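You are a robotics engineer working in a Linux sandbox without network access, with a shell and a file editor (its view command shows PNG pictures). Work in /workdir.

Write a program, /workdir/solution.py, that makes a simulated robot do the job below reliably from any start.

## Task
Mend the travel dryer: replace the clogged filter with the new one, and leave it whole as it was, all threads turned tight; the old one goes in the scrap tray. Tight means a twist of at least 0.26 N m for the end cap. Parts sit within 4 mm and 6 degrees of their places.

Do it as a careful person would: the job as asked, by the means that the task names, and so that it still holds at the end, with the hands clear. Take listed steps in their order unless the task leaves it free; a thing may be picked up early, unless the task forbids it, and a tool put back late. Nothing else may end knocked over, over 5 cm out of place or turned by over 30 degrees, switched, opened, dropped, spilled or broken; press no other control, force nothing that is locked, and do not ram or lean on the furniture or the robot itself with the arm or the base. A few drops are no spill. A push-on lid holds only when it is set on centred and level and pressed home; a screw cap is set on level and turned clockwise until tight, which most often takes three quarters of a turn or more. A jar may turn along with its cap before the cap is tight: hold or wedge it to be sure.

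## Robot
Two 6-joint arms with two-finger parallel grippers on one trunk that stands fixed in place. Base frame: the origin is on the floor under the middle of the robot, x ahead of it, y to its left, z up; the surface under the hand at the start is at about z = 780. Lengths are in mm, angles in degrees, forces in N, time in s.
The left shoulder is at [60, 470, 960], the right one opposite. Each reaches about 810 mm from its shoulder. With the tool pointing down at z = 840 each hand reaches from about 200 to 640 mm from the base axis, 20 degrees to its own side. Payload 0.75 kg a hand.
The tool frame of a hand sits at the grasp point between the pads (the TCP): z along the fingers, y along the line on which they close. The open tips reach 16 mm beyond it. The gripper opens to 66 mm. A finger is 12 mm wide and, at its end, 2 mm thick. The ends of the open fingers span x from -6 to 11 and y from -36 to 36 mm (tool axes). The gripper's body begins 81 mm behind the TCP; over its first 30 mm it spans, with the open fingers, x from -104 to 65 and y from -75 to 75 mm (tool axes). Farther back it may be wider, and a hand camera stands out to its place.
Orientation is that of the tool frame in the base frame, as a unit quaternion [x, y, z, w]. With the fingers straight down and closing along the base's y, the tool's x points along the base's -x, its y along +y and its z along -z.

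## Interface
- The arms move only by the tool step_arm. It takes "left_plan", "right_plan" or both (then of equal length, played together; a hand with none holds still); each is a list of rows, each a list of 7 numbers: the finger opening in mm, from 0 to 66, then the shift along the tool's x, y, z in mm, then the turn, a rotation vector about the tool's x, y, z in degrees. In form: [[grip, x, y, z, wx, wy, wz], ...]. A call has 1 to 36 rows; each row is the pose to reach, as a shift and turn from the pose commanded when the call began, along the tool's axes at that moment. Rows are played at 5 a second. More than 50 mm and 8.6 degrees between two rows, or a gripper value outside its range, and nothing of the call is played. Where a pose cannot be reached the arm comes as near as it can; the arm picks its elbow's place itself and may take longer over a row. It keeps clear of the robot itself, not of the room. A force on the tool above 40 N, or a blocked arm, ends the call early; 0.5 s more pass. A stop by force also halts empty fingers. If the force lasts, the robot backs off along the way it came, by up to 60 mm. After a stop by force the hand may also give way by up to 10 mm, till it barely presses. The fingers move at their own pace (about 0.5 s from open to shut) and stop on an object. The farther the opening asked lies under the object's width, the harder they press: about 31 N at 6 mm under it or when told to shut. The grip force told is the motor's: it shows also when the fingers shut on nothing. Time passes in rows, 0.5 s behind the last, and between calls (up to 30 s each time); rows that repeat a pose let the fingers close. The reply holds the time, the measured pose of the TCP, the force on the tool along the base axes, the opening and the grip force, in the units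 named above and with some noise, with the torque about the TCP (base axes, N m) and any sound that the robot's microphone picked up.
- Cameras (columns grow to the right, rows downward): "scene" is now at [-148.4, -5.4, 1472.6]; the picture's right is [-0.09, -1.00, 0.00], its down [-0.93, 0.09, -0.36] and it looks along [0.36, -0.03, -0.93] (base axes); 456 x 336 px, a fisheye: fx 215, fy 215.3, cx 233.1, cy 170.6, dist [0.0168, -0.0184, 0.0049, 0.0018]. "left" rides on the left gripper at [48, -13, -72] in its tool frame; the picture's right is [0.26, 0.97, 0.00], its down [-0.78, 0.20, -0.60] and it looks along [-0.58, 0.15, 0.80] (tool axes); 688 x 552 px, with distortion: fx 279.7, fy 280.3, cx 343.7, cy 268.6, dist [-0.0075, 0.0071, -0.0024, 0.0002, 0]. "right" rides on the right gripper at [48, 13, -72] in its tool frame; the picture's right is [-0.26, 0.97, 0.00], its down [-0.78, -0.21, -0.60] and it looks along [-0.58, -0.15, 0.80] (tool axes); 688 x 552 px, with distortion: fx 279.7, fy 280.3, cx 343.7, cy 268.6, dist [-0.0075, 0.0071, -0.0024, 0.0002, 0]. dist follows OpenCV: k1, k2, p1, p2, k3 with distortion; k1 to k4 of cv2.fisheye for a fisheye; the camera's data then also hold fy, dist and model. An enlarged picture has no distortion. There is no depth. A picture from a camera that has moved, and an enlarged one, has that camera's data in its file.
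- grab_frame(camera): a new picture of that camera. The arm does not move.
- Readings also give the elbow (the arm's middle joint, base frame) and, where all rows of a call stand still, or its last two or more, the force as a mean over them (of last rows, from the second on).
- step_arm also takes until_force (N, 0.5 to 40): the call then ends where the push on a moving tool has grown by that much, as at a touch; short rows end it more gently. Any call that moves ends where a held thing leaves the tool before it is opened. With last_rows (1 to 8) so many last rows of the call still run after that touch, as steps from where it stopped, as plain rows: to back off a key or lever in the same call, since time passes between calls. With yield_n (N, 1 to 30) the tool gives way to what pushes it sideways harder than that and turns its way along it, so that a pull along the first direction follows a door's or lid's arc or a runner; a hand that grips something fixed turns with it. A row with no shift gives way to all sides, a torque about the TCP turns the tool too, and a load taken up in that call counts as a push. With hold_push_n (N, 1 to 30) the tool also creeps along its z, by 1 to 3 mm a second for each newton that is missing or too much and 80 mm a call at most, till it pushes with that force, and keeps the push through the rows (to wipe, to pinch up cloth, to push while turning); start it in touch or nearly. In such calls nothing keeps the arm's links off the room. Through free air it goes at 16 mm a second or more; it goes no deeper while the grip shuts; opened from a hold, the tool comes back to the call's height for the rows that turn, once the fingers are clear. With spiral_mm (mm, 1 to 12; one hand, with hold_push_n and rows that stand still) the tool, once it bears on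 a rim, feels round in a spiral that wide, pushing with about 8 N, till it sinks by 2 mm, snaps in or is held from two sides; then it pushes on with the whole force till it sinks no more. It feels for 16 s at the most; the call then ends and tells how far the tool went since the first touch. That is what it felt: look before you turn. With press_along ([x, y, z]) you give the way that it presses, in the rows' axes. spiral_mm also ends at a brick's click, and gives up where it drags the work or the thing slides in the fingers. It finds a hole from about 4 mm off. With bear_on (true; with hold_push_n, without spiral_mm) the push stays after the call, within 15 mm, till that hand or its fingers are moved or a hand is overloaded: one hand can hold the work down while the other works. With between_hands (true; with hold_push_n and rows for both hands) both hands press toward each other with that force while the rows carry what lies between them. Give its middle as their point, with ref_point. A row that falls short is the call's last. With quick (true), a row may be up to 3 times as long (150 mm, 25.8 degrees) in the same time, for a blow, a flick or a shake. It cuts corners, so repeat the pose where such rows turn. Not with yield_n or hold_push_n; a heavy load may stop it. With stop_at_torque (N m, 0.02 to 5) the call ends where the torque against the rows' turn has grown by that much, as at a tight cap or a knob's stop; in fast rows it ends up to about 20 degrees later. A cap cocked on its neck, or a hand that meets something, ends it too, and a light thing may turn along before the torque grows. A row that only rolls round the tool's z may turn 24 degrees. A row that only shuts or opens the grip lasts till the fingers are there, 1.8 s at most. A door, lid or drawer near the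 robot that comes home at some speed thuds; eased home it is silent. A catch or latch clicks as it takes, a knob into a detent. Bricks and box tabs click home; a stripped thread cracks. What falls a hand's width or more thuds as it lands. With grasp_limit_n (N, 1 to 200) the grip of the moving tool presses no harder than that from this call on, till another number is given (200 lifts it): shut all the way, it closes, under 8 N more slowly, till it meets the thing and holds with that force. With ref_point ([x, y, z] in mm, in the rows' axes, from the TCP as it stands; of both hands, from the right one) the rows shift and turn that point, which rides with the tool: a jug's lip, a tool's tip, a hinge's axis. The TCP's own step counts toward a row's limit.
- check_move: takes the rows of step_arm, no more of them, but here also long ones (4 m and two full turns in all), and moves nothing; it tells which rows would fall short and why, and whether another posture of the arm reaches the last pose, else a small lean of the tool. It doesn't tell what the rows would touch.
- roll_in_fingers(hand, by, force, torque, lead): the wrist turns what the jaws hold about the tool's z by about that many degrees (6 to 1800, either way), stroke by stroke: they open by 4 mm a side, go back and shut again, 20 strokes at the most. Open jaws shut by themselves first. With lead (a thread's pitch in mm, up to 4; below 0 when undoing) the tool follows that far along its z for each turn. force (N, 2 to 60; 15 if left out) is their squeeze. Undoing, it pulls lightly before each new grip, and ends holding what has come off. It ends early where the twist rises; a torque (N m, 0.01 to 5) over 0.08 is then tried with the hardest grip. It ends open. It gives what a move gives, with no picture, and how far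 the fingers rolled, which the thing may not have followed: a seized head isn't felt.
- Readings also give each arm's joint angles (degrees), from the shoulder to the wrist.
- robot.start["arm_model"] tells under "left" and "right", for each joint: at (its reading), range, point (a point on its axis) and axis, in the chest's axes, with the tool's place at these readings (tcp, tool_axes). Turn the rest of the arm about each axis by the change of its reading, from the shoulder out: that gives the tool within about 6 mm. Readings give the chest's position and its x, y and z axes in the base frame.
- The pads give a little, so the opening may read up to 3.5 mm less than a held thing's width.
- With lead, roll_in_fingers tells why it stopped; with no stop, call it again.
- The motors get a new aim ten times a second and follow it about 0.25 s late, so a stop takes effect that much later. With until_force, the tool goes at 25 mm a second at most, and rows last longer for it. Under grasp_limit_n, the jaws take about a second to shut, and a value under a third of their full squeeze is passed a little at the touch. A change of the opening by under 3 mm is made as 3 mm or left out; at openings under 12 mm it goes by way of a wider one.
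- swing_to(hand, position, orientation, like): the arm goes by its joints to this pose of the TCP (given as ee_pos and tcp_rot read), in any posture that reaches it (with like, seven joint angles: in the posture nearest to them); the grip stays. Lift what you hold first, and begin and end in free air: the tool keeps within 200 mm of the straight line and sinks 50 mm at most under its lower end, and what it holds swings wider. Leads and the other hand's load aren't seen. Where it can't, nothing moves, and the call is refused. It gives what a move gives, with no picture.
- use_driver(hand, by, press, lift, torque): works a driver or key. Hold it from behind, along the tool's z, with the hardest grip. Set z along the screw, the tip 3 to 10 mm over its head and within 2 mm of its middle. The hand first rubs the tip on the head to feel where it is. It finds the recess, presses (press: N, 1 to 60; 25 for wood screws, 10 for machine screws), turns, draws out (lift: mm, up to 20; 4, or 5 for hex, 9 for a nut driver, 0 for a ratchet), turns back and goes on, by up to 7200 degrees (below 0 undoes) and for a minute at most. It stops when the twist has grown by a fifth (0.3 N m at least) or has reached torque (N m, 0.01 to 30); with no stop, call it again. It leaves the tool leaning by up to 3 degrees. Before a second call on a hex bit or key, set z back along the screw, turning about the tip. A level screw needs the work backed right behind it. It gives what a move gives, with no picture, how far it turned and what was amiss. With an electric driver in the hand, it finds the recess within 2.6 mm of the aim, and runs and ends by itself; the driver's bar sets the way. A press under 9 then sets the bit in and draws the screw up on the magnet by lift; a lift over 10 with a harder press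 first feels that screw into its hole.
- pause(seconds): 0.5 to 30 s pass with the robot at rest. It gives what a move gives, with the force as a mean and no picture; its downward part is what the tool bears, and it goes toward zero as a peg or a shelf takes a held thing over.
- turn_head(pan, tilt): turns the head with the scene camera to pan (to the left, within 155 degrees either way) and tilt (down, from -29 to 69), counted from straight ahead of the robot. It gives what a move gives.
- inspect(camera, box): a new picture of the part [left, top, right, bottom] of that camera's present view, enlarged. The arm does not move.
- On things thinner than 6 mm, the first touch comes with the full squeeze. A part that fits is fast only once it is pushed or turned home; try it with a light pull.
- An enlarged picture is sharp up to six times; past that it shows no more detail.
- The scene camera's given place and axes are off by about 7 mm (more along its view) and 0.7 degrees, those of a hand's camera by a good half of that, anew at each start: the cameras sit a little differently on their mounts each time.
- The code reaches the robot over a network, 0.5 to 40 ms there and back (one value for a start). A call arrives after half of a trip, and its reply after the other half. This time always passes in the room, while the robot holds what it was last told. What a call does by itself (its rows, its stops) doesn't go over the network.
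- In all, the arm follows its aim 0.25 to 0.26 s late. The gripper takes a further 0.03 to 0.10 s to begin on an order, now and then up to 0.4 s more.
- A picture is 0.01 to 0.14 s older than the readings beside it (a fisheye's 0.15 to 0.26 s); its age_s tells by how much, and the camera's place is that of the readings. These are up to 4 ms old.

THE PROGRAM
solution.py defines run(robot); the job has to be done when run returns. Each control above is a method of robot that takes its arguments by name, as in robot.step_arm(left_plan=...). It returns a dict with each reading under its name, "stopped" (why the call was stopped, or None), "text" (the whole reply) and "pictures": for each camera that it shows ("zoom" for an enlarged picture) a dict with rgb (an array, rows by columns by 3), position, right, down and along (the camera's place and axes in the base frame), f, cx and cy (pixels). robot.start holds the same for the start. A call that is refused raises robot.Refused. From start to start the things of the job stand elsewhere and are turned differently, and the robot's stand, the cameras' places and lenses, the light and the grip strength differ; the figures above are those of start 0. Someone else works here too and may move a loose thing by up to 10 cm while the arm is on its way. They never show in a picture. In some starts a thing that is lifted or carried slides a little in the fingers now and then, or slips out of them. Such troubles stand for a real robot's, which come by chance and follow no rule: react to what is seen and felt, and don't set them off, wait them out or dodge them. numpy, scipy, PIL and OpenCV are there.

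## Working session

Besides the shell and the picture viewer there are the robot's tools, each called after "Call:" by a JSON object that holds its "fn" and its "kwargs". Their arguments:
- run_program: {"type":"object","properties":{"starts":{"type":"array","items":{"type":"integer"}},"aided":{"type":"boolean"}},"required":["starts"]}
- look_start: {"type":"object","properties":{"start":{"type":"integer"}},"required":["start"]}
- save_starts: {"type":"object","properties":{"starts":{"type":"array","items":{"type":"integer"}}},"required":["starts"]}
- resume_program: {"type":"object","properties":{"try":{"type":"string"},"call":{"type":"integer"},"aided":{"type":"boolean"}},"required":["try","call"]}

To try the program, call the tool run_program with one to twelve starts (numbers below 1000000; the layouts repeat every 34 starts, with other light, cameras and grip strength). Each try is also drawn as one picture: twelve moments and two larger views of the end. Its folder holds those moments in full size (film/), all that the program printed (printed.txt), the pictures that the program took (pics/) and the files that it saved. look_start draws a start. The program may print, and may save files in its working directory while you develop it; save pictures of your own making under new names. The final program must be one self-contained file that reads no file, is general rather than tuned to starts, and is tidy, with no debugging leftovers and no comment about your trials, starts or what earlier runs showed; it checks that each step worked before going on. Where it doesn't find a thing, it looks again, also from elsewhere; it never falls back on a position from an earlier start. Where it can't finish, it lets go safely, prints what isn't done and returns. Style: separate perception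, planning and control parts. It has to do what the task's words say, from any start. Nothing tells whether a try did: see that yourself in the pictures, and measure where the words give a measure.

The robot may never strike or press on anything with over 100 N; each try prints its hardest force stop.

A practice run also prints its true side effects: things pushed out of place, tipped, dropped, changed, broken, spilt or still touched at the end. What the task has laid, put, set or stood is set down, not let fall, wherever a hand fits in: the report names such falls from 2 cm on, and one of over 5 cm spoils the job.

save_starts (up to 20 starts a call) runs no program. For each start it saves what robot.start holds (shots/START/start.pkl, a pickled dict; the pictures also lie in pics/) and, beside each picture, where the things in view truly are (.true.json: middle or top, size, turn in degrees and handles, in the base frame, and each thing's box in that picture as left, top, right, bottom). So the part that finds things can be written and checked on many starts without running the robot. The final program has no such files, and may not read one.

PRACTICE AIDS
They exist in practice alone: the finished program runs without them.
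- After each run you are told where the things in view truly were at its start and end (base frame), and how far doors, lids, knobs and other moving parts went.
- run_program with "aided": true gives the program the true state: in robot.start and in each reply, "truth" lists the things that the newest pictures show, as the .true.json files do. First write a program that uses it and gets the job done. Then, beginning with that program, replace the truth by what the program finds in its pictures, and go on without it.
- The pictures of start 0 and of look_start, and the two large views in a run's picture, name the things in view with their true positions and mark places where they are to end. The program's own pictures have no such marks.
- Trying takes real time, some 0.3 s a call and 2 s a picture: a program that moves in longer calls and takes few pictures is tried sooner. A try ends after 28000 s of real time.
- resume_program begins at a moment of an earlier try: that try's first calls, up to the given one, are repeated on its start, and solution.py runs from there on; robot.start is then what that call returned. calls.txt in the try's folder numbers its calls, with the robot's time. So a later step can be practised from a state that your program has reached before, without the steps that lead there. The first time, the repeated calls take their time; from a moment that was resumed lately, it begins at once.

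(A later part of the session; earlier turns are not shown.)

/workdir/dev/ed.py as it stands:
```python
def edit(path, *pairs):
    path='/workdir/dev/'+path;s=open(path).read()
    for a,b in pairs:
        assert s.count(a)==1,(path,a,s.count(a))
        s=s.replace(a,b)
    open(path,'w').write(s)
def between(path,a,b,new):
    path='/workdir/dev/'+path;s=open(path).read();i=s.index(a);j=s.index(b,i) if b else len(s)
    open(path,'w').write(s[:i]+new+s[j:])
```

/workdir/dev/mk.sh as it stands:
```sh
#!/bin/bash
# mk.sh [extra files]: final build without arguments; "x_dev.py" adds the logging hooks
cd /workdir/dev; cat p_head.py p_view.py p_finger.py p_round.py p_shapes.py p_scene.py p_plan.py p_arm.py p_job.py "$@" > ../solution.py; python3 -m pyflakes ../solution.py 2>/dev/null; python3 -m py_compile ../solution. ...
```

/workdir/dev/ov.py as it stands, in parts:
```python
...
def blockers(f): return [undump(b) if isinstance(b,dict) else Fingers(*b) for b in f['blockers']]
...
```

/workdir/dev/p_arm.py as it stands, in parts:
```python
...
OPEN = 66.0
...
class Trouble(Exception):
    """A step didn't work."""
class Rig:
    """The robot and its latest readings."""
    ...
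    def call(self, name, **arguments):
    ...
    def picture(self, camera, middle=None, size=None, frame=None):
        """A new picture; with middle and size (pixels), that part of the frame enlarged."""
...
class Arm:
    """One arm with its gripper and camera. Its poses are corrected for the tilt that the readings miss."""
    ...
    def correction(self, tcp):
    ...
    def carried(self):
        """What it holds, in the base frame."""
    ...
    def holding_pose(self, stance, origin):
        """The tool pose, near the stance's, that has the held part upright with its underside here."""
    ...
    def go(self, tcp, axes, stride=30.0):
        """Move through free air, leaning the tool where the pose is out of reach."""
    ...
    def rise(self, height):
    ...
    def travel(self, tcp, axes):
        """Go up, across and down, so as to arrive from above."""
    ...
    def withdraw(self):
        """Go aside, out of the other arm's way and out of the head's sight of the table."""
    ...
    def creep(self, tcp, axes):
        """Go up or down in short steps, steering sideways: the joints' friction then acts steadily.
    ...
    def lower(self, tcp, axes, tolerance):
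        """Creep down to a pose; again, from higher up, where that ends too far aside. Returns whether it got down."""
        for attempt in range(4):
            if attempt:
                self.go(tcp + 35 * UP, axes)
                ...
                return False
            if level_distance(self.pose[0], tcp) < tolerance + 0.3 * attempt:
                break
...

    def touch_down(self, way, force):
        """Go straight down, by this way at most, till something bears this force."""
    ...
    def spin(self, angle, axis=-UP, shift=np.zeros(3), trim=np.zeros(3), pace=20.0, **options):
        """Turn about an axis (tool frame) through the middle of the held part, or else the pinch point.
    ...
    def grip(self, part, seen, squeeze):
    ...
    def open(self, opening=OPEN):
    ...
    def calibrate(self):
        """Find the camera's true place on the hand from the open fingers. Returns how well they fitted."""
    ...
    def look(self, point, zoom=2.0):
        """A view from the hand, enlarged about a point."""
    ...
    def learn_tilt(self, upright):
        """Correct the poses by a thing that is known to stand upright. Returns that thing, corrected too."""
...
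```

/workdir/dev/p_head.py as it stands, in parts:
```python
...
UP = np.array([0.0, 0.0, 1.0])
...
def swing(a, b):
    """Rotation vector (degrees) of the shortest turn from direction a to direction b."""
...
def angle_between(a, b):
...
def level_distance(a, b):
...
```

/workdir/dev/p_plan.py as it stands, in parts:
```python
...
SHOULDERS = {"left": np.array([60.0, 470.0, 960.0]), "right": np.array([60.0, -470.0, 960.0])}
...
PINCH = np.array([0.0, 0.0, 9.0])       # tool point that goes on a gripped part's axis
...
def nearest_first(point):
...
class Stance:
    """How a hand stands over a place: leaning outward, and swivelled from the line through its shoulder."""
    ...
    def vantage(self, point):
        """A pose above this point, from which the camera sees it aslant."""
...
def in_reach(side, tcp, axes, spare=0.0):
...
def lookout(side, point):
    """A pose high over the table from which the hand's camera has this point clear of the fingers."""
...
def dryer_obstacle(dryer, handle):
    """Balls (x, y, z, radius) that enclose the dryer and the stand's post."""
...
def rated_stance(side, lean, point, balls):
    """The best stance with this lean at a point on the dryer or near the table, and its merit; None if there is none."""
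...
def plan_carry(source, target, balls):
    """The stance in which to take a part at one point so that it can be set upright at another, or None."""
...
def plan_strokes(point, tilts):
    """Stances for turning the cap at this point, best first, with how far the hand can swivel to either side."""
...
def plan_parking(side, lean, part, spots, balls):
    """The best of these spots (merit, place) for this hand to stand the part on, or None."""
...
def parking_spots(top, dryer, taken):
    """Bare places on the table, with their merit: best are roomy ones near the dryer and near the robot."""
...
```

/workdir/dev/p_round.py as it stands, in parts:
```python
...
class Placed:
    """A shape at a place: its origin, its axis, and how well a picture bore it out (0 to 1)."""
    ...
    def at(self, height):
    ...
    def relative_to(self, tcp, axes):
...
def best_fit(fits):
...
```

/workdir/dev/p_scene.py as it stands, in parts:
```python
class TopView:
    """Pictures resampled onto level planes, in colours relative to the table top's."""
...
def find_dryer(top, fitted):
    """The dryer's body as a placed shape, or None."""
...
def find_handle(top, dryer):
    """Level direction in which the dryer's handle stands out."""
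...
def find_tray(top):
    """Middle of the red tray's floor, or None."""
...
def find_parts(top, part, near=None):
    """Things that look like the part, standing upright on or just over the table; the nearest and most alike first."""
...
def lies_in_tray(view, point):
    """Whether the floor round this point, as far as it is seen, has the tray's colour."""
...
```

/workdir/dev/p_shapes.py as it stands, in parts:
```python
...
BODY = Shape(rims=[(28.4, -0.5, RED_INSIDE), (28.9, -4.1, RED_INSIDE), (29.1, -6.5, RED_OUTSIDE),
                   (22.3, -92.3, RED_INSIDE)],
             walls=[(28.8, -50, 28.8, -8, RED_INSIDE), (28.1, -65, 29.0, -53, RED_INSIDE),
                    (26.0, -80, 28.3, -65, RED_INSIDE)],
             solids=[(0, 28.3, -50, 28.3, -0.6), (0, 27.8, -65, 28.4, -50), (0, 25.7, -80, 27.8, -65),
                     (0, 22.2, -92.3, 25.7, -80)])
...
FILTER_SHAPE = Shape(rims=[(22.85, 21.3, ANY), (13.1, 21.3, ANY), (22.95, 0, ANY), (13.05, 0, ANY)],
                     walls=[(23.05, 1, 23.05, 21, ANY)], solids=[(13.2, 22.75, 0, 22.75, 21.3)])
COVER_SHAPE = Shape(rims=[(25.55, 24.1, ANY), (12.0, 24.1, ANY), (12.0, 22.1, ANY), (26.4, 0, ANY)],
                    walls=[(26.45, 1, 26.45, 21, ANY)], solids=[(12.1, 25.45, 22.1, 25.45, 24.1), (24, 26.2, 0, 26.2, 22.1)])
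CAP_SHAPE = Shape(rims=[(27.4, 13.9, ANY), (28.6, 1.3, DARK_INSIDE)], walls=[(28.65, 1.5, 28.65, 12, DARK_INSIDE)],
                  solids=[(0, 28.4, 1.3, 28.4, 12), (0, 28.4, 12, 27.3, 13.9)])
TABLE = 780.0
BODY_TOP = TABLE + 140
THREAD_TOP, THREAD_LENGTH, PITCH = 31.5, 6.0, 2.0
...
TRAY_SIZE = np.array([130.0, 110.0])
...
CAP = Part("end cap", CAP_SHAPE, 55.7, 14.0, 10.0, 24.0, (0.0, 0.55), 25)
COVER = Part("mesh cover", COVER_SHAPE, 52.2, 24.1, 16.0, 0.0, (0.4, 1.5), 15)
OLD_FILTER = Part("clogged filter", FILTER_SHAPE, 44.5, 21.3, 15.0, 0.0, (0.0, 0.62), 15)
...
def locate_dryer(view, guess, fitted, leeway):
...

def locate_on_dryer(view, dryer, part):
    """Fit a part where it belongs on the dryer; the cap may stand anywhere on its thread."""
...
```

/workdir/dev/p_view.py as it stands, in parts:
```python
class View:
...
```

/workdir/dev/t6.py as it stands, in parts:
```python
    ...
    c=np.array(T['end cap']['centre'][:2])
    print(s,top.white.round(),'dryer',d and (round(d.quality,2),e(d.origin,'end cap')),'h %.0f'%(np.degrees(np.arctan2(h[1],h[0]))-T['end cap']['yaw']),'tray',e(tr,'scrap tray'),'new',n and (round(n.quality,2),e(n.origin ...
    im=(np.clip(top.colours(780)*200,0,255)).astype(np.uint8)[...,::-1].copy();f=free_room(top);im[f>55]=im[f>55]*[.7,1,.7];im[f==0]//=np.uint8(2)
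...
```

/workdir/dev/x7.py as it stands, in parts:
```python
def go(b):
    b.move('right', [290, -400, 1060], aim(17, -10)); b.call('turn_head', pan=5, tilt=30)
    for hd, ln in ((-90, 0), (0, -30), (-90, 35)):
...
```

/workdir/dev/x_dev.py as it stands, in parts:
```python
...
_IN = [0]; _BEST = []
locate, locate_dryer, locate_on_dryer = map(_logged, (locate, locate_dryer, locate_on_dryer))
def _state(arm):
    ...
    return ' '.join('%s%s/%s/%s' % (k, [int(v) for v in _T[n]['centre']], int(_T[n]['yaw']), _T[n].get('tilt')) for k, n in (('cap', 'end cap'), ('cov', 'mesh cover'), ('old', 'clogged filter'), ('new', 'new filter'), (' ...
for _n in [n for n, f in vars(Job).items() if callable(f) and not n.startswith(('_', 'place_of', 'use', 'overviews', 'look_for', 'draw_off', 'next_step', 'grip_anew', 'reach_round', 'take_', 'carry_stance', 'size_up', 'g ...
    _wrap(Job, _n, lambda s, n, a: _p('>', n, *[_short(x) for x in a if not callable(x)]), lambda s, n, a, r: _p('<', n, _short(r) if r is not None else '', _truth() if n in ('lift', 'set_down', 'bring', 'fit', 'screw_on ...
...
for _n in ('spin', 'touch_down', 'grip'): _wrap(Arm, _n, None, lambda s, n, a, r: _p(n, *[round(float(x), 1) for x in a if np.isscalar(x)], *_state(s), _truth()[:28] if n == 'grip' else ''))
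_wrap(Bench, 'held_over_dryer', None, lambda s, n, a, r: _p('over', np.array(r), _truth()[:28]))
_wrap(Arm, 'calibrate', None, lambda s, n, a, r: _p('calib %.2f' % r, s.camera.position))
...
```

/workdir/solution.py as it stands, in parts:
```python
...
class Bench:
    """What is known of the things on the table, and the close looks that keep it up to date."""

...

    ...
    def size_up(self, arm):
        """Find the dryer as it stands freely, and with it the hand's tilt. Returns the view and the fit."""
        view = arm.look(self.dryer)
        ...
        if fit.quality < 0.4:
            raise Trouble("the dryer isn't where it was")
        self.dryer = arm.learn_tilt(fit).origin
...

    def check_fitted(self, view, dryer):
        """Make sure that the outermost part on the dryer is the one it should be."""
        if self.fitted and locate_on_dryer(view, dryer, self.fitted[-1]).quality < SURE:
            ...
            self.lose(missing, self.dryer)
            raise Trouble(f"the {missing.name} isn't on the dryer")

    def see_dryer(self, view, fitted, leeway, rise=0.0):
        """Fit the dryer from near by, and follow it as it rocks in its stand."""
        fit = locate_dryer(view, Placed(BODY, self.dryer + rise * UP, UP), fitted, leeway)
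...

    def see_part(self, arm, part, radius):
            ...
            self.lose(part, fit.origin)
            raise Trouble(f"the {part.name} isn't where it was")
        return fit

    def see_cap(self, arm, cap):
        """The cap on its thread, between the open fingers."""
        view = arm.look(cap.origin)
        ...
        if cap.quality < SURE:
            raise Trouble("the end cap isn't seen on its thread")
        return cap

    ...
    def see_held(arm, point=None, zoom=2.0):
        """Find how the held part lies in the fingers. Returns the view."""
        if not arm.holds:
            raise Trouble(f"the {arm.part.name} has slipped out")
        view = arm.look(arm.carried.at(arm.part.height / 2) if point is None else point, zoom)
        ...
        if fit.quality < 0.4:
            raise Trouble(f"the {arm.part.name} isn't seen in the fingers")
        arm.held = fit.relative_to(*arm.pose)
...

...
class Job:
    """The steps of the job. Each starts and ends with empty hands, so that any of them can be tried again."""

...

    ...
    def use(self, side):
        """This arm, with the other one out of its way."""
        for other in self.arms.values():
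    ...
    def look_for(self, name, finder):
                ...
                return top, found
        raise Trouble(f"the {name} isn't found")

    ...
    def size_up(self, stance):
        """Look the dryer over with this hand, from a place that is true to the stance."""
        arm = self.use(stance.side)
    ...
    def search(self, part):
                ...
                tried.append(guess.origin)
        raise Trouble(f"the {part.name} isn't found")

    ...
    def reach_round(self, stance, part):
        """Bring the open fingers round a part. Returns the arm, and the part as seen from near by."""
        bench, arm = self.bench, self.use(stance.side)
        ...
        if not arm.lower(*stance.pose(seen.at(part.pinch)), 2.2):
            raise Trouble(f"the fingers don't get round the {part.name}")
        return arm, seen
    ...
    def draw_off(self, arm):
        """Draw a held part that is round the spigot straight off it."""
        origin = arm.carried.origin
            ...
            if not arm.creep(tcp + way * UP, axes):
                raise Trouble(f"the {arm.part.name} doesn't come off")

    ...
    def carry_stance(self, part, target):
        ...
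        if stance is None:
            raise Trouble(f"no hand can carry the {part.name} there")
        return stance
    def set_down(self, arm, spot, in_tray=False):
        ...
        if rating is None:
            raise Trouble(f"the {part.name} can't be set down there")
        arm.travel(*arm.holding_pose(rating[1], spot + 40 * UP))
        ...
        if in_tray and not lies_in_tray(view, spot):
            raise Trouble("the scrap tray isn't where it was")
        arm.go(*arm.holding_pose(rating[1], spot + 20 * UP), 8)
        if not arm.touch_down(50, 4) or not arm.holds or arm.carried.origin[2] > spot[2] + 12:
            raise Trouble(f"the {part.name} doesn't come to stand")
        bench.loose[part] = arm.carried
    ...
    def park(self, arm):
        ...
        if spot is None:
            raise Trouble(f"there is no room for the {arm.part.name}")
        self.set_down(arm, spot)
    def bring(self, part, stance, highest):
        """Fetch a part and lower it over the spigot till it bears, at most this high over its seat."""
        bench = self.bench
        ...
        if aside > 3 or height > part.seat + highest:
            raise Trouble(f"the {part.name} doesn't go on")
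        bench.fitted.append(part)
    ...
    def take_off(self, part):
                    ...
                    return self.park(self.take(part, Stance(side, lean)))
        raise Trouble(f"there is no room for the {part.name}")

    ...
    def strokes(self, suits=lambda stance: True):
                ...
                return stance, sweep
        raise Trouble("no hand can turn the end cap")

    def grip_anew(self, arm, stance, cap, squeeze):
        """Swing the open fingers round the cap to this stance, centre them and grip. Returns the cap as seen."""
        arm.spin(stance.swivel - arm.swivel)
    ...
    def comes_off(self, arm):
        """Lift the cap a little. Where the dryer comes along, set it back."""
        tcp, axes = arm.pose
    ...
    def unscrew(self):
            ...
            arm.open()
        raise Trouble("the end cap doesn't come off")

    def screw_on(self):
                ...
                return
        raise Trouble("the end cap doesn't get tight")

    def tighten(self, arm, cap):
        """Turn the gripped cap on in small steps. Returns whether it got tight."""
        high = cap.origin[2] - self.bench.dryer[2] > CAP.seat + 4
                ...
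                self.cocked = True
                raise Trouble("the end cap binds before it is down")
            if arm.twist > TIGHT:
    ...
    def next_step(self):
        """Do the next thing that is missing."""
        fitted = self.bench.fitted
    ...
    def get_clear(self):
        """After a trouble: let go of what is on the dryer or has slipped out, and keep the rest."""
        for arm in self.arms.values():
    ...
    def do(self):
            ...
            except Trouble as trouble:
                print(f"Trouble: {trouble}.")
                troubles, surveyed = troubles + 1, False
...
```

```bash
cd /workdir/dev; cp p_job.py old_job4.py; cat > p_job.py <<'E'


# ======================================================================================================================
# The job
# ======================================================================================================================

MENDED = [NEW_FILTER, COVER, CAP]
THREAD_TURN = 360 * THREAD_LENGTH / PITCH
TIGHT = 0.40                            # N m as read, for at least 0.26 in truth
FIRM = 40
OVERVIEW = (160, -520), (700, 640)
LOOKOUTS = (380, 60), (380, 330), (380, -210), (540, 200), (540, -100), (330, 520), (330, -420)
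SURE = 0.45                             # quality of a fit that shows a part to be there
LIKELY = 0.3                            # and of one that bears out a thing where it is expected
MOST_TROUBLES = 4


class Bench:
    """What is known of the things on the table, and the close looks that keep it up to date."""

    def __init__(self):
        self.fitted = [OLD_FILTER, COVER, CAP]      # innermost first
        self.loose = {}                             # placed shapes of the other parts, as far as they are known
        self.lost = {NEW_FILTER: None}              # where the rest were last seen
        self.dryer = self.handle = None             # the top of the dryer's body, and the way its handle points
        self.top = self.dryer_in_top = self.tray_in_top = None

    @property
    def shift(self):
        """From places in the head's top view to places as the hand that last saw the dryer has them."""
        return (self.dryer - self.dryer_in_top) * [1, 1, 0]

    @property
    def obstacles(self):
        return dryer_obstacle(self.dryer, self.handle)

    @property
    def askew(self):
        """The parts that lie on the dryer without being fitted."""
        return [part for part, place in self.loose.items() if place.origin[2] > BODY_TOP - 20]

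    def place_of(self, part):
        if part in self.fitted:
            return Placed(part.shape, self.dryer + part.seat * UP, UP)
        return self.loose[part]

    def parking(self, side, lean, part):
        taken = [place.origin - self.shift for place in self.loose.values()]
        spots = [(merit, spot + self.shift) for merit, spot in parking_spots(self.top, self.dryer_in_top, taken)]
        return plan_parking(side, lean, part, spots, self.obstacles)

    def forget(self, part):
        if part in self.fitted:
            self.fitted.remove(part)
        self.loose.pop(part, None)

    def lose(self, part, point):
        self.forget(part)
        self.lost[part] = point

    def size_up(self, arm):
        """Find the dryer as it stands freely, and with it the hand's tilt. Returns the view and the fit."""
        view = arm.look(self.dryer)
        guess, leeway = Placed(BODY, [*self.dryer[:2], BODY_TOP], UP), (35, 12, 8)
        fit = best_fit(locate_dryer(view, guess, MENDED[:count], leeway) for count in range(4))
        if fit.quality < SURE:
            fit = best_fit([fit, locate_body(view, guess, leeway)])
        if fit.quality < LIKELY:
            raise Trouble("the dryer isn't where it was")
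        self.dryer = arm.learn_tilt(fit).origin
        return view, fit

    def check_fitted(self, view, dryer):
        """Make sure that the outermost part on the dryer is the one it should be."""
        if self.fitted and locate_on_dryer(view, dryer, self.fitted[-1]).quality < SURE:
            missing = self.fitted[-1]
            self.lose(missing, self.dryer)
            raise Trouble(f"the {missing.name} isn't on the dryer")

    def see_dryer(self, view, fitted, leeway, rise=0.0):
        """Fit the dryer from near by, and follow it as it rocks in its stand."""
        fit = locate_dryer(view, Placed(BODY, self.dryer + rise * UP, UP), fitted, leeway)
        if fit.quality < 0.2:
            raise Trouble("the dryer isn't where it was")
        self.dryer = np.append(fit.at(THREAD_TOP)[:2], self.dryer[2])
        return fit

    def see_part(self, arm, part, radius):
        known = self.place_of(part)
        view = arm.look(known.at(part.height / 2))
        if part in self.fitted:
            fit = locate_on_dryer(view, self.see_dryer(view, self.fitted, (radius, 4, 2)), part)
        else:
            guess = Placed(part.shape, known.origin, known.axis if part in self.askew else UP)
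            fit = self.loose[part] = locate(view, guess, (radius, min(radius, 15), 8))
        if fit.quality < (SURE if part in self.fitted else LIKELY):
            self.lose(part, known.origin)
            raise Trouble(f"the {part.name} isn't where it was")
        return fit

    def see_cap(self, arm, cap):
        """The cap on its thread, between the open fingers."""
        view = arm.look(cap.origin)
        cap = locate(view, Placed(CAP.shape, cap.origin, UP), (8, 7, 7))
        if cap.quality < SURE:
            raise Trouble("the end cap isn't seen on its thread")
        return cap

    @staticmethod
    def see_held(arm, point=None, zoom=2.0):
        """Find how the held part lies in the fingers. Returns the view."""
        if not arm.holds:
            raise Trouble(f"the {arm.part.name} has slipped out")
        view = arm.look(arm.carried.at(arm.part.height / 2) if point is None else point, zoom)
        fit = locate(view, arm.carried, (10, 10, 20))
        if fit.quality < LIKELY:
            raise Trouble(f"the {arm.part.name} isn't seen in the fingers")
        arm.held = fit.relative_to(*arm.pose)
        view.blockers.append(fit)
        return view

    def held_over_dryer(self, arm, leeway=(4, 2.5, 1), rise=0.0):
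        """Look at the held part and the dryer together. Returns how far it is off the axis and over the body."""
        view = self.see_held(arm, (arm.carried.origin + self.dryer) / 2, 1.7)
        dryer = self.see_dryer(view, [part for part in self.fitted if part is not arm.part], leeway, rise)
        return level_distance(arm.carried.origin, self.dryer), arm.carried.origin[2] - dryer.origin[2]


class Job:
    """The steps of the job. Each starts and ends with empty hands, so that any of them can be tried again."""

    def __init__(self, robot):
        self.rig = Rig(robot)
        self.arms = {side: Arm(self.rig, side) for side in SHOULDERS}
        self.bench = Bench()
        self.scrapped = self.tight = self.cocked = False
        self.screwed = THREAD_TURN      # how far the cap is turned onto its thread

    # Looking over the table

    def use(self, side):
        """This arm, with the other one out of its way."""
        for other in self.arms.values():
            if other.side != side:
                other.withdraw()
        return self.arms[side]

    def top_from_hand(self, side, point):
        arm = self.use(side)
        arm.travel(*lookout(side, point))
        return TopView([arm.look(point, 1)], *OVERVIEW)

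    def overviews(self, near=None):
        """Top views of the table: the head's, then those of the hands, beginning over this point."""
        yield self.bench.top
        for place in ([] if near is None else [near[:2]]) + list(LOOKOUTS):
            point = np.append(place, TABLE)
            for side in nearest_first(point):
                if not self.arms[side].part and in_reach(side, *lookout(side, point)):
                    yield self.top_from_hand(side, point)

    def look_for(self, name, finder):
        for top in self.overviews():
            found = finder(top)
            if found is not None:
                return top, found
        raise Trouble(f"the {name} isn't found")

    def survey(self):
        bench = self.bench
        for arm in self.arms.values():
            arm.withdraw()
        self.rig.call("turn_head", pan=4, tilt=52)
        wide = View(self.rig.picture("scene"))
        tiles = [View(self.rig.picture("scene", wide.project([390, y, TABLE + 20]), np.full(2, 120), wide.size))
                 for y in (-280, 60, 400)]
        bench.top = TopView(tiles, *OVERVIEW)
        for arm in self.arms.values():
            if arm.camera is None:
                arm.calibrate()
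        bench.tray_in_top = self.look_for("scrap tray", find_tray)[1]
        top, dryer = self.look_for("dryer", lambda top: find_dryer(top, bench.fitted))
        bench.handle = find_handle(top, dryer)
        if bench.dryer is None or level_distance(dryer.origin, bench.dryer_in_top) > 10:
            bench.dryer = dryer.origin
        bench.dryer_in_top = dryer.origin

    def size_up(self, stance):
        """Look the dryer over with this hand, from a place that is true to the stance."""
        arm = self.use(stance.side)
        for _ in range(3):
            aimed = self.bench.dryer + THREAD_TOP * UP
            arm.travel(*Stance(stance.side, stance.lean).vantage(aimed))
            view, dryer = self.bench.size_up(arm)
            if level_distance(self.bench.dryer, aimed) < 12:
                break
        return view, dryer

    def search(self, part):
        """Find a part whose place isn't known."""
        last = self.bench.lost[part]
        by_dryer = last is not None and level_distance(last, self.bench.dryer) < 60
        if not (by_dryer and self.search_dryer(part) or self.search_table(part, last)):
            raise Trouble(f"the {part.name} isn't found")
        del self.bench.lost[part]

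    def search_dryer(self, part):
        bench, side = self.bench, nearest_first(self.bench.dryer)[0]
        if locate_on_dryer(*self.size_up(Stance(side, 25)), part).quality > SURE:
            bench.fitted.append(part)
            return True
        guess = Placed(part.shape, bench.dryer + (THREAD_TOP - 8) * UP, UP)
        fit = locate_askew(self.arms[side].look(guess.origin), guess, 20)
        if fit.quality > SURE + 0.1:
            bench.loose[part] = fit
        return part in bench.loose

    def search_table(self, part, near):
        """Go to each thing that looks like the part from afar, and make sure of it from near by."""
        bench = self.bench
        others = [place.origin for place in bench.loose.values()]
        for top in self.overviews(near):
            for guess in find_parts(top, part, near):
                if top is bench.top:
                    guess.origin += bench.shift
                stance = plan_carry(guess.at(part.pinch), guess.at(part.pinch), bench.obstacles)
                if stance is None or any(level_distance(guess.origin, other) < 30 for other in others):
                    continue
                arm = self.use(stance.side)
                arm.travel(*stance.vantage(guess.at(part.pinch)))
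                fit = identify(arm.look(guess.at(part.height / 2)), guess, (35, 15, 8))
                if fit.shape is part.shape and fit.quality > SURE - 0.05:
                    bench.loose[part] = fit
                    return True
                others.append(guess.origin)
        return False

    # Taking and putting

    def reach_round(self, stance, part):
        """Bring the open fingers round a part. Returns the arm, and the part as seen from near by."""
        bench, arm = self.bench, self.use(stance.side)
        if part in bench.fitted:
            bench.check_fitted(*self.size_up(stance))
        else:
            for _ in range(3):
                aimed = bench.place_of(part).at(part.pinch)
                arm.travel(*stance.vantage(aimed))
                if level_distance(bench.see_part(arm, part, 35).at(part.pinch), aimed) < 15:
                    break
        point = bench.place_of(part).at(part.pinch)
        arm.go(*stance.pose(point + 40 * UP))
        arm.creep(*stance.pose(point + 24 * UP))
        seen = bench.see_part(arm, part, 7)
        if not arm.lower(*stance.pose(seen.at(part.pinch)), 2.2):
            raise Trouble(f"the fingers don't get round the {part.name}")
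        return arm, seen

    def lift(self, arm):
        self.bench.forget(arm.part)
        self.draw_off(arm)
        arm.rise(arm.pose[0][2] + 35)
        self.bench.see_held(arm)

    def draw_off(self, arm):
        """Draw a held part that is round the spigot straight off it."""
        origin = arm.carried.origin
        way = self.bench.dryer[2] + THREAD_TOP + 6 - origin[2]
        if level_distance(origin, self.bench.dryer) < 40 and 0 < way < 50:
            tcp, axes = arm.pose
            if not arm.creep(tcp + way * UP, axes):
                raise Trouble(f"the {arm.part.name} doesn't come off")

    def take(self, part, stance):
        arm, seen = self.reach_round(stance, part)
        arm.grip(part, seen, part.squeeze)
        self.lift(arm)
        return arm

    def carry_stance(self, part, target):
        stance = plan_carry(self.bench.place_of(part).at(part.pinch), target + part.pinch * UP, self.bench.obstacles)
        if stance is None:
            raise Trouble(f"no hand can carry the {part.name} there")
        return stance

    def set_down(self, arm, spot, in_tray=False):
        bench, part = self.bench, arm.part
        rating = rated_stance(arm.side, arm.lean, spot + part.pinch * UP, bench.obstacles)
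        if rating is None:
            raise Trouble(f"the {part.name} can't be set down there")
        arm.travel(*arm.holding_pose(rating[1], spot + 40 * UP))
        view = bench.see_held(arm)
        if in_tray and not lies_in_tray(view, spot):
            raise Trouble("the scrap tray isn't where it was")
        arm.go(*arm.holding_pose(rating[1], spot + 20 * UP), 8)
        if not arm.touch_down(50, 4) or not arm.holds or arm.carried.origin[2] > spot[2] + 12:
            raise Trouble(f"the {part.name} doesn't come to stand")
        bench.loose[part] = arm.carried
        arm.open(min(part.width + 14, OPEN))
        arm.rise(arm.pose[0][2] + 50)
        arm.open()
        bench.see_part(arm, part, 10)

    def park(self, arm):
        spot = self.bench.parking(arm.side, arm.lean, arm.part)
        if spot is None:
            raise Trouble(f"there is no room for the {arm.part.name}")
        self.set_down(arm, spot)

    def bring(self, part, stance, highest):
        """Fetch a part and lower it over the spigot till it bears, at most this high over its seat."""
        bench = self.bench
        bench.check_fitted(*self.size_up(stance))
        arm = self.take(part, stance)

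        def pose(height):
            if abs(arm.lean - stance.lean) > 10:
                raise Trouble(f"the {part.name} has turned in the fingers")
            return arm.holding_pose(Stance(arm.side, arm.lean), bench.dryer + height * UP)

        arm.travel(*pose(THREAD_TOP + 50))
        bench.held_over_dryer(arm)
        arm.go(*pose(THREAD_TOP + 32))
        arm.creep(*pose(THREAD_TOP + 16))
        bench.held_over_dryer(arm)
        arm.lower(*pose(THREAD_TOP + 2), 1.3)
        if part is not CAP:
            arm.creep(*pose(part.seat + 3))
        arm.touch_down(25, 4)
        aside, height = bench.held_over_dryer(arm)
        if aside > 3 or height > part.seat + highest:
            raise Trouble(f"the {part.name} doesn't go on")
        bench.fitted.append(part)
        return arm

    # The cover and the filters

    def take_off(self, part):
        point = self.bench.place_of(part).at(part.pinch)
        for lean in (20, 30, 10, 40):
            for side in nearest_first(point):
                if (rated_stance(side, lean, point, self.bench.obstacles)
                        and self.bench.parking(side, lean, part) is not None):
                    return self.park(self.take(part, Stance(side, lean)))
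        raise Trouble(f"there is no room for the {part.name}")

    def see_tray(self):
        """The tray's floor as the hand that will go there has it."""
        tray = self.bench.tray_in_top + self.bench.shift
        stance = self.carry_stance(OLD_FILTER, tray)
        self.size_up(stance)
        seen = find_tray(self.top_from_hand(stance.side, tray))
        return self.bench.tray_in_top + self.bench.shift if seen is None else seen

    def scrap_filter(self):
        tray = self.see_tray()
        if level_distance(self.bench.place_of(OLD_FILTER).origin, tray) > TRAY_SIZE.min() / 2:
            self.set_down(self.take(OLD_FILTER, self.carry_stance(OLD_FILTER, tray)), tray, in_tray=True)
        self.scrapped = True

    def fit(self, part):
        arm = self.bring(part, self.carry_stance(part, self.bench.dryer), 3.5)
        arm.open()
        arm.rise(arm.pose[0][2] + 50)
        self.bench.see_part(arm, part, 6)

    # The cap

    def strokes(self, suits=lambda stance: True):
        tilts = {side: arm.correction(self.bench.dryer) for side, arm in self.arms.items()}
        for stance, sweep in plan_strokes(self.bench.dryer + (CAP.seat + CAP.pinch) * UP, tilts):
            if suits(stance):
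                return stance, sweep
        raise Trouble("no hand can turn the end cap")

    def grip_anew(self, arm, stance, cap, squeeze):
        """Swing the open fingers round the cap to this stance, centre them and grip. Returns the cap as seen."""
        arm.spin(stance.swivel - arm.swivel, stance.upright)
        cap = self.bench.see_cap(arm, cap)
        goal, axes = stance.pose(cap.at(CAP.pinch))
        for _ in range(3):
            tcp, present = arm.pose
            error = cap.at(CAP.pinch) - tcp - present @ PINCH
            slant = swing(present @ stance.upright, UP)
            centred = np.linalg.norm(error[:2]) < 2.5 and error[2] < 5 and np.linalg.norm(slant) < 3
            if centred and error[2] > -2.5:
                break
            if stance.lean and abs(stance.swivel) > 20:
                # Arriving by the same swing each time leaves the joints' friction as it was.
                arm.spin(-0.5 * stance.swivel, stance.upright, error, slant)
                arm.spin(0.5 * stance.swivel, stance.upright)
                continue
            if not centred:
                arm.go(goal + 25 * UP, axes)
            arm.creep(goal, axes)
        arm.grip(CAP, cap, squeeze)
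        return cap

    def turn_cap(self, arm, angle, axis, pace, torque):
        """Turn the gripped cap along its thread, till it takes this torque. Returns whether it did."""
        before = arm.swivel
        stopped = arm.spin(angle, axis, PITCH * angle / 360 * UP, pace=pace, stop_at_torque=torque)
        self.screwed -= arm.swivel - before
        return bool(stopped)

    def comes_off(self, arm):
        """Lift the cap a little. Where the dryer comes along, set it back."""
        tcp, axes = arm.pose
        arm.creep(tcp + 6 * UP, axes)
        if self.bench.held_over_dryer(arm, (8, 9, 3), 5)[1] > CAP.seat + THREAD_LENGTH + 3:
            return True
        arm.touch_down(40, 3)
        return False

    def unscrew(self):
        bench = self.bench
        stance, sweep = self.strokes(lambda stance: bench.parking(stance.side, stance.lean, CAP) is not None)
        arm, cap = self.reach_round(stance, CAP)
        for stroke in range(int(THREAD_TURN / sweep)):
            cap = self.grip_anew(arm, Stance(stance.side, stance.lean, -sweep), cap, FIRM)
            if stroke == 0 and self.screwed > 90:
                self.turn_cap(arm, 25, stance.upright, 5, 0.8)
            stopped = self.turn_cap(arm, sweep - arm.swivel, stance.upright, 9, 0.2)
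            if (stopped or self.screwed < 90) and self.comes_off(arm):
                self.screwed, self.cocked = 0.0, False
                self.lift(arm)
                return self.park(arm)
            arm.open()
        raise Trouble("the end cap doesn't come off")

    def screw_on(self):
        bench = self.bench
        if CAP in bench.fitted:
            stance, sweep = self.strokes()
            arm, cap = self.reach_round(stance, CAP)
            arm.grip(CAP, cap, CAP.squeeze)
        else:
            point = bench.place_of(CAP).at(CAP.pinch)
            stance, sweep = self.strokes(lambda stance: rated_stance(stance.side, stance.lean, point, bench.obstacles))
            taking = rated_stance(stance.side, stance.lean, point, bench.obstacles)[1]
            arm = self.bring(CAP, taking, THREAD_LENGTH + 3.5)
        stopped = self.turn_cap(arm, -min(sweep, 90) - arm.swivel, arm.pose[1].T @ UP, 9, 0.15)
        for _ in range(int(THREAD_TURN / sweep)):
            cap = arm.carried
            arm.open()
            if not stopped:
                self.grip_anew(arm, Stance(stance.side, stance.lean, sweep), cap, CAP.squeeze)
                stopped = self.turn_cap(arm, -sweep - arm.swivel, stance.upright, 9, 0.15)
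                continue
            self.grip_anew(arm, Stance(stance.side, stance.lean, 10), cap, FIRM)
            if self.tighten(arm, stance):
                arm.open()
                arm.rise(arm.pose[0][2] + 50)
                bench.check_fitted(*self.size_up(stance))
                self.tight = True
                return
            stopped = False
        raise Trouble("the end cap doesn't get tight")

    def tighten(self, arm, stance):
        """Turn the gripped cap on in small steps. Returns whether it got tight."""
        for _ in range(20):
            self.turn_cap(arm, -1.5, stance.upright, 9, 2 * TIGHT)
            if self.screwed < THREAD_TURN - 360 and arm.twist > TIGHT / 2:
                self.cocked = True
                raise Trouble("the end cap binds before it is down")
            if arm.twist > TIGHT:
                return True
        return False

    # The whole

    def next_step(self):
        """Do the next thing that is missing."""
        bench, fitted = self.bench, self.bench.fitted
        holding = [arm for arm in self.arms.values() if arm.part]
        wrong = fitted != MENDED[:len(fitted)]
        if holding:
            self.park(holding[0])
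        elif bench.lost:
            self.search(next(iter(bench.lost)))
        elif bench.askew:
            self.take_off(bench.askew[0])
        elif CAP in fitted and (wrong or self.cocked):
            self.unscrew()
        elif wrong and fitted != [OLD_FILTER]:
            self.take_off(fitted[-1])
        elif not self.scrapped:
            self.scrap_filter()
        elif len(fitted) < 2:
            self.fit(MENDED[len(fitted)])
        else:
            self.screw_on()

    def get_clear(self):
        """After a trouble: let go of what is on the dryer or has slipped out, and keep the rest."""
        for arm in self.arms.values():
            if arm.part and arm.part not in self.bench.fitted:
                if arm.holds:
                    self.draw_off(arm)
                    continue
                self.bench.lose(arm.part, arm.pose[0])
            if arm.opening < OPEN:
                arm.open()

    def put_down(self, arm):
        """Get rid of a held part: on a parking place, or else on whatever is under the hand's place of rest."""
        if arm.part and not attempt(self.park, arm) and arm.part:
            arm.withdraw()
            arm.touch_down(arm.pose[0][2] - TABLE, 4)
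            arm.open()

    def undone(self):
        steps = {"the clogged filter isn't in the scrap tray": self.scrapped,
                 **{f"the {part.name} isn't fitted": part in self.bench.fitted for part in MENDED},
                 "the end cap isn't tight": self.tight}
        return [step for step, done in steps.items() if not done]

    def work(self):
        self.get_clear()
        self.survey()
        while not self.tight:
            self.next_step()

    def do(self):
        any(attempt(self.work) for _ in range(MOST_TROUBLES))
        attempt(self.get_clear)
        for arm in self.arms.values():
            attempt(self.put_down, arm)
            attempt(arm.withdraw)
        print("Not done: " + "; ".join(self.undone()) + "." if self.undone() else "The dryer is mended.")


def attempt(step, *arguments):
    """Returns whether the step went without trouble."""
    try:
        step(*arguments)
    except Trouble as trouble:
        print(f"Trouble: {trouble}.")
        return False
    return True


def run(robot):
    Job(robot).do()
E
python3 - <<'E'
exec(open('/workdir/dev/ed.py').read())
edit('p_shapes.py',('''def locate_on_dryer(''','''def identify(view, guess, leeway):
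    """Fit a loose part, or another part where that one's shape suits the thing better."""
    fit = locate(view, guess, leeway)
    rivals = [shape for shape in (FILTER_SHAPE, COVER_SHAPE, CAP_SHAPE) if shape is not guess.shape]
    return best_fit([fit] + [locate(view, Placed(shape, fit.origin, UP), (8, *leeway[1:])) for shape in rivals])


def locate_on_dryer('''))
edit('p_arm.py',("for attempt in range(4):\n            if attempt:","for again in range(4):\n            if again:"),("0.3 * attempt","0.3 * again"))
edit('x_dev.py',("locate, locate_dryer, locate_on_dryer = map(_logged, (locate, locate_dryer, locate_on_dryer))","locate, locate_dryer, locate_on_dryer, identify, locate_askew, locate_body = map(_logged, (locate, locate_dryer, locate_on_dryer, identify, locate_askew, locate_body))"),
("'get_clear', 'do')","'get_clear', 'do', 'work', 'undone', 'put_down', 'turn_cap', 'top_from')"),
("_wrap(Bench, 'held_over_dryer'","_wrap(Job, 'turn_cap', None, lambda s, n, a, r: _p('screwed %.0f' % s.screwed, 'slant %.1f' % angle_between(a[0].pose[1] @ a[2], UP)))\n_wrap(Bench, 'held_over_dryer'"))
E
./mk.sh x_dev.py
```

```text
(no output)
```

```bash
cd /workdir/dev; python3 - <<'E'
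exec(open('/workdir/dev/ed.py').read())
edit('p_job.py',("        any(attempt(self.work) for _ in range(MOST_TROUBLES))\n","        for _ in range(MOST_TROUBLES):\n            if attempt(self.work):\n                break\n"))
E
./mk.sh x_dev.py
```

```text
(no output)
```

Call:
{"fn": "run_program", "kwargs": {"starts": [24,3,13,1], "aided": true}}

```text
start 24: the program ran to its end; ended at 609 s after 432 calls; force stops 0; side effects: none; picture: runs/030_start24/film.png
truly, at the start (base frame, mm): dryer stand middle [424.0, 57.0, 838.0], turned -147.0 degrees; cordless travel dryer middle [406.0, 46.0, 872.0], turned -147.0 degrees; new filter middle [422.0, 268.0, 799.0], turned -86.0 degrees; mesh cover middle [457.0, 79.0, 932.0], turned -147.0 degrees; end cap middle [457.0, 79.0, 952.0], turned -147.0 degrees; scrap tray top [410.0, -131.0, 784.0], turned -102.0 degrees; scrap tray middle [410.0, -131.0, 793.0], turned -102.0 degrees; filter board middle [422.0, 268.0, 784.0], turned -86.0 degrees
truly, at the end (base frame, mm): dryer stand middle [424.0, 57.0, 838.0], turned -147.0 degrees; cordless travel dryer middle [406.0, 46.0, 872.0], turned -148.0 degrees; new filter middle [457.0, 78.0, 931.0], turned -98.0 degrees; mesh cover middle [457.0, 79.0, 932.0], turned -147.0 degrees; end cap middle [457.0, 78.0, 952.0], turned 143.0 degrees; clogged filter middle [418.0, -144.0, 795.0], turned 172.0 degrees; scrap tray top [410.0, -131.0, 784.0], turned -102.0 degrees; filter board middle [422.0, 268.0, 784.0], turned -86.0 degrees; tail comb middle [345.0, -520.0, 759.0], turned -82.0 degrees; scrap tray middle [410.0, -131.0, 793.0], turned -102.0 degrees
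truly, parts that move: sideboard top drawer slides from 0 (shut) to 400 (open) mm: 0 at the start, 0 to 0 on the way, 0 at the end; sideboard middle drawer slides from 0 (shut) to 400 (open) mm: 0 at the start, 0 to 0 on the way, 0 at the end; sideboard right door turns from 0 (shut) to 88 (open) degrees: 0 at the start, 0 to 0 on the way, 0 at the end
Trouble: the end cap isn't where it was.
The dryer is mended.

start 3: the program ran to its end; ended at 608 s after 448 calls; force stops 0; side effects: none; picture: runs/030_start3/film.png
truly, at the start (base frame, mm): dryer stand middle [455.0, -83.0, 838.0], turned -77.0 degrees; cordless travel dryer middle [459.0, -103.0, 872.0], turned -77.0 degrees; new filter middle [397.0, 121.0, 799.0], turned -114.0 degrees; mesh cover middle [446.0, -44.0, 932.0], turned -77.0 degrees; end cap middle [446.0, -44.0, 952.0], turned -77.0 degrees; scrap tray top [351.0, -303.0, 784.0], turned -89.0 degrees; filter board middle [397.0, 121.0, 784.0], turned -114.0 degrees; scrap tray middle [351.0, -303.0, 793.0], turned -89.0 degrees; dryer leaflet middle [701.0, -109.0, 913.0], turned -90.0 degrees
truly, at the end (base frame, mm): dryer stand middle [455.0, -83.0, 838.0], turned -77.0 degrees; cordless travel dryer middle [459.0, -104.0, 872.0], turned -77.0 degrees; mesh cover middle [444.0, -45.0, 932.0], turned -76.0 degrees; end cap middle [445.0, -45.0, 952.0], turned -166.0 degrees; clogged filter middle [353.0, -304.0, 795.0], turned -97.0 degrees; scrap tray top [352.0, -303.0, 784.0], turned -89.0 degrees; scrap tray middle [352.0, -303.0, 793.0], turned -89.0 degrees; filter board middle [397.0, 121.0, 784.0], turned -114.0 degrees; tail comb middle [295.0, -670.0, 759.0], turned -82.0 degrees; hairbrush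 middle [613.0, 386.0, 796.0], turned 9.0 degrees; sideboard top drawer middle [442.0, 353.0, 640.0], slid to 0.0 (shut 0.0, open 400.0)
truly, parts that move: sideboard top drawer slides from 0 (shut) to 400 (open) mm: 0 at the start, 0 to 0 on the way, 0 at the end; sideboard right door turns from 0 (shut) to 88 (open) degrees: 0 at the start, 0 to 0 on the way, 0 at the end
Trouble: the mesh cover isn't where it was.
The dryer is mended.

start 13: the program ran to its end; ended at 450 s after 344 calls; force stops 0; side effects: none; picture: runs/030_start13/film.png
truly, at the start (base frame, mm): dryer stand middle [362.0, -13.0, 838.0], turned -81.0 degrees; cordless travel dryer middle [365.0, -33.0, 872.0], turned -81.0 degrees; new filter middle [323.0, 192.0, 799.0], turned -93.0 degrees; mesh cover middle [356.0, 26.0, 932.0], turned -81.0 degrees; end cap middle [356.0, 26.0, 952.0], turned -81.0 degrees; scrap tray top [311.0, -232.0, 784.0], turned -120.0 degrees; filter board middle [323.0, 192.0, 784.0], turned -93.0 degrees; scrap tray middle [311.0, -232.0, 793.0], turned -120.0 degrees; dryer leaflet middle [619.0, -33.0, 913.0], turned -69.0 degrees
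truly, at the end (base frame, mm): dryer stand middle [362.0, -13.0, 838.0], turned -81.0 degrees; cordless travel dryer middle [365.0, -34.0, 872.0], turned -82.0 degrees; new filter middle [356.0, 25.0, 931.0], turned -87.0 degrees; mesh cover middle [357.0, 26.0, 932.0], turned -78.0 degrees; end cap middle [356.0, 26.0, 952.0], turned -84.0 degrees; clogged filter middle [324.0, -247.0, 795.0], turned -127.0 degrees; scrap tray top [311.0, -232.0, 784.0], turned -120.0 degrees; scrap tray middle [311.0, -232.0, 793.0], turned -120.0 degrees; filter board middle [323.0, 192.0, 784.0], turned -93.0 degrees; tail comb middle [245.0, -620.0, 759.0], turned -82.0 degrees; hairbrush middle [563.0, 436.0, 796.0], turned 9.0 degrees; hair clump middle [635.0, 448.0, 816.0]; hairbrush middle [574.0, 290.0, 796.0], turned 1.0 degrees; hair clump middle [646.0, 292.0, 814.0]
truly, parts that move: sideboard top drawer slides from 0 (shut) to 400 (open) mm: 0 at the start, 0 to 0 on the way, 0 at the end
The dryer is mended.

start 1: the program ran to its end; ended at 522 s after 394 calls; force stops 0; side effects: none; picture: runs/030_start1/film.png
truly, at the start (base frame, mm): dryer stand middle [402.0, -8.0, 838.0], turned -52.0 degrees; cordless travel dryer middle [414.0, -24.0, 872.0], turned -52.0 degrees; new filter middle [357.0, 182.0, 799.0], turned -52.0 degrees; mesh cover middle [377.0, 23.0, 932.0], turned -52.0 degrees; end cap middle [377.0, 23.0, 952.0], turned -52.0 degrees; scrap tray top [365.0, -202.0, 784.0], turned -79.0 degrees; filter board middle [357.0, 182.0, 784.0], turned -52.0 degrees; scrap tray middle [365.0, -202.0, 793.0], turned -79.0 degrees
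truly, at the end (base frame, mm): dryer stand middle [402.0, -9.0, 838.0], turned -52.0 degrees; cordless travel dryer middle [415.0, -25.0, 872.0], turned -52.0 degrees; mesh cover middle [378.0, 21.0, 932.0], turned -48.0 degrees; end cap middle [378.0, 22.0, 952.0], turned -53.0 degrees; clogged filter middle [388.0, -209.0, 795.0], turned -72.0 degrees; scrap tray top [364.0, -202.0, 784.0], turned -79.0 degrees; scrap tray middle [364.0, -202.0, 793.0], turned -79.0 degrees; filter board middle [357.0, 182.0, 784.0], turned -52.0 degrees; tail comb middle [295.0, -620.0, 759.0], turned -82.0 degrees; hairbrush middle [613.0, 436.0, 796.0], turned 9.0 degrees; sideboard top drawer middle [442.0, 402.0, 640.0], slid to 0.0 (shut 0.0, open 400.0)
truly, parts that move: sideboard top drawer slides from 0 (shut) to 400 (open) mm: 0 at the start, 0 to 0 on the way, 0 at the end; sideboard right door turns from 0 (shut) to 88 (open) degrees: 0 at the start, 0 to 0 on the way, 0 at the end
The dryer is mended.
```

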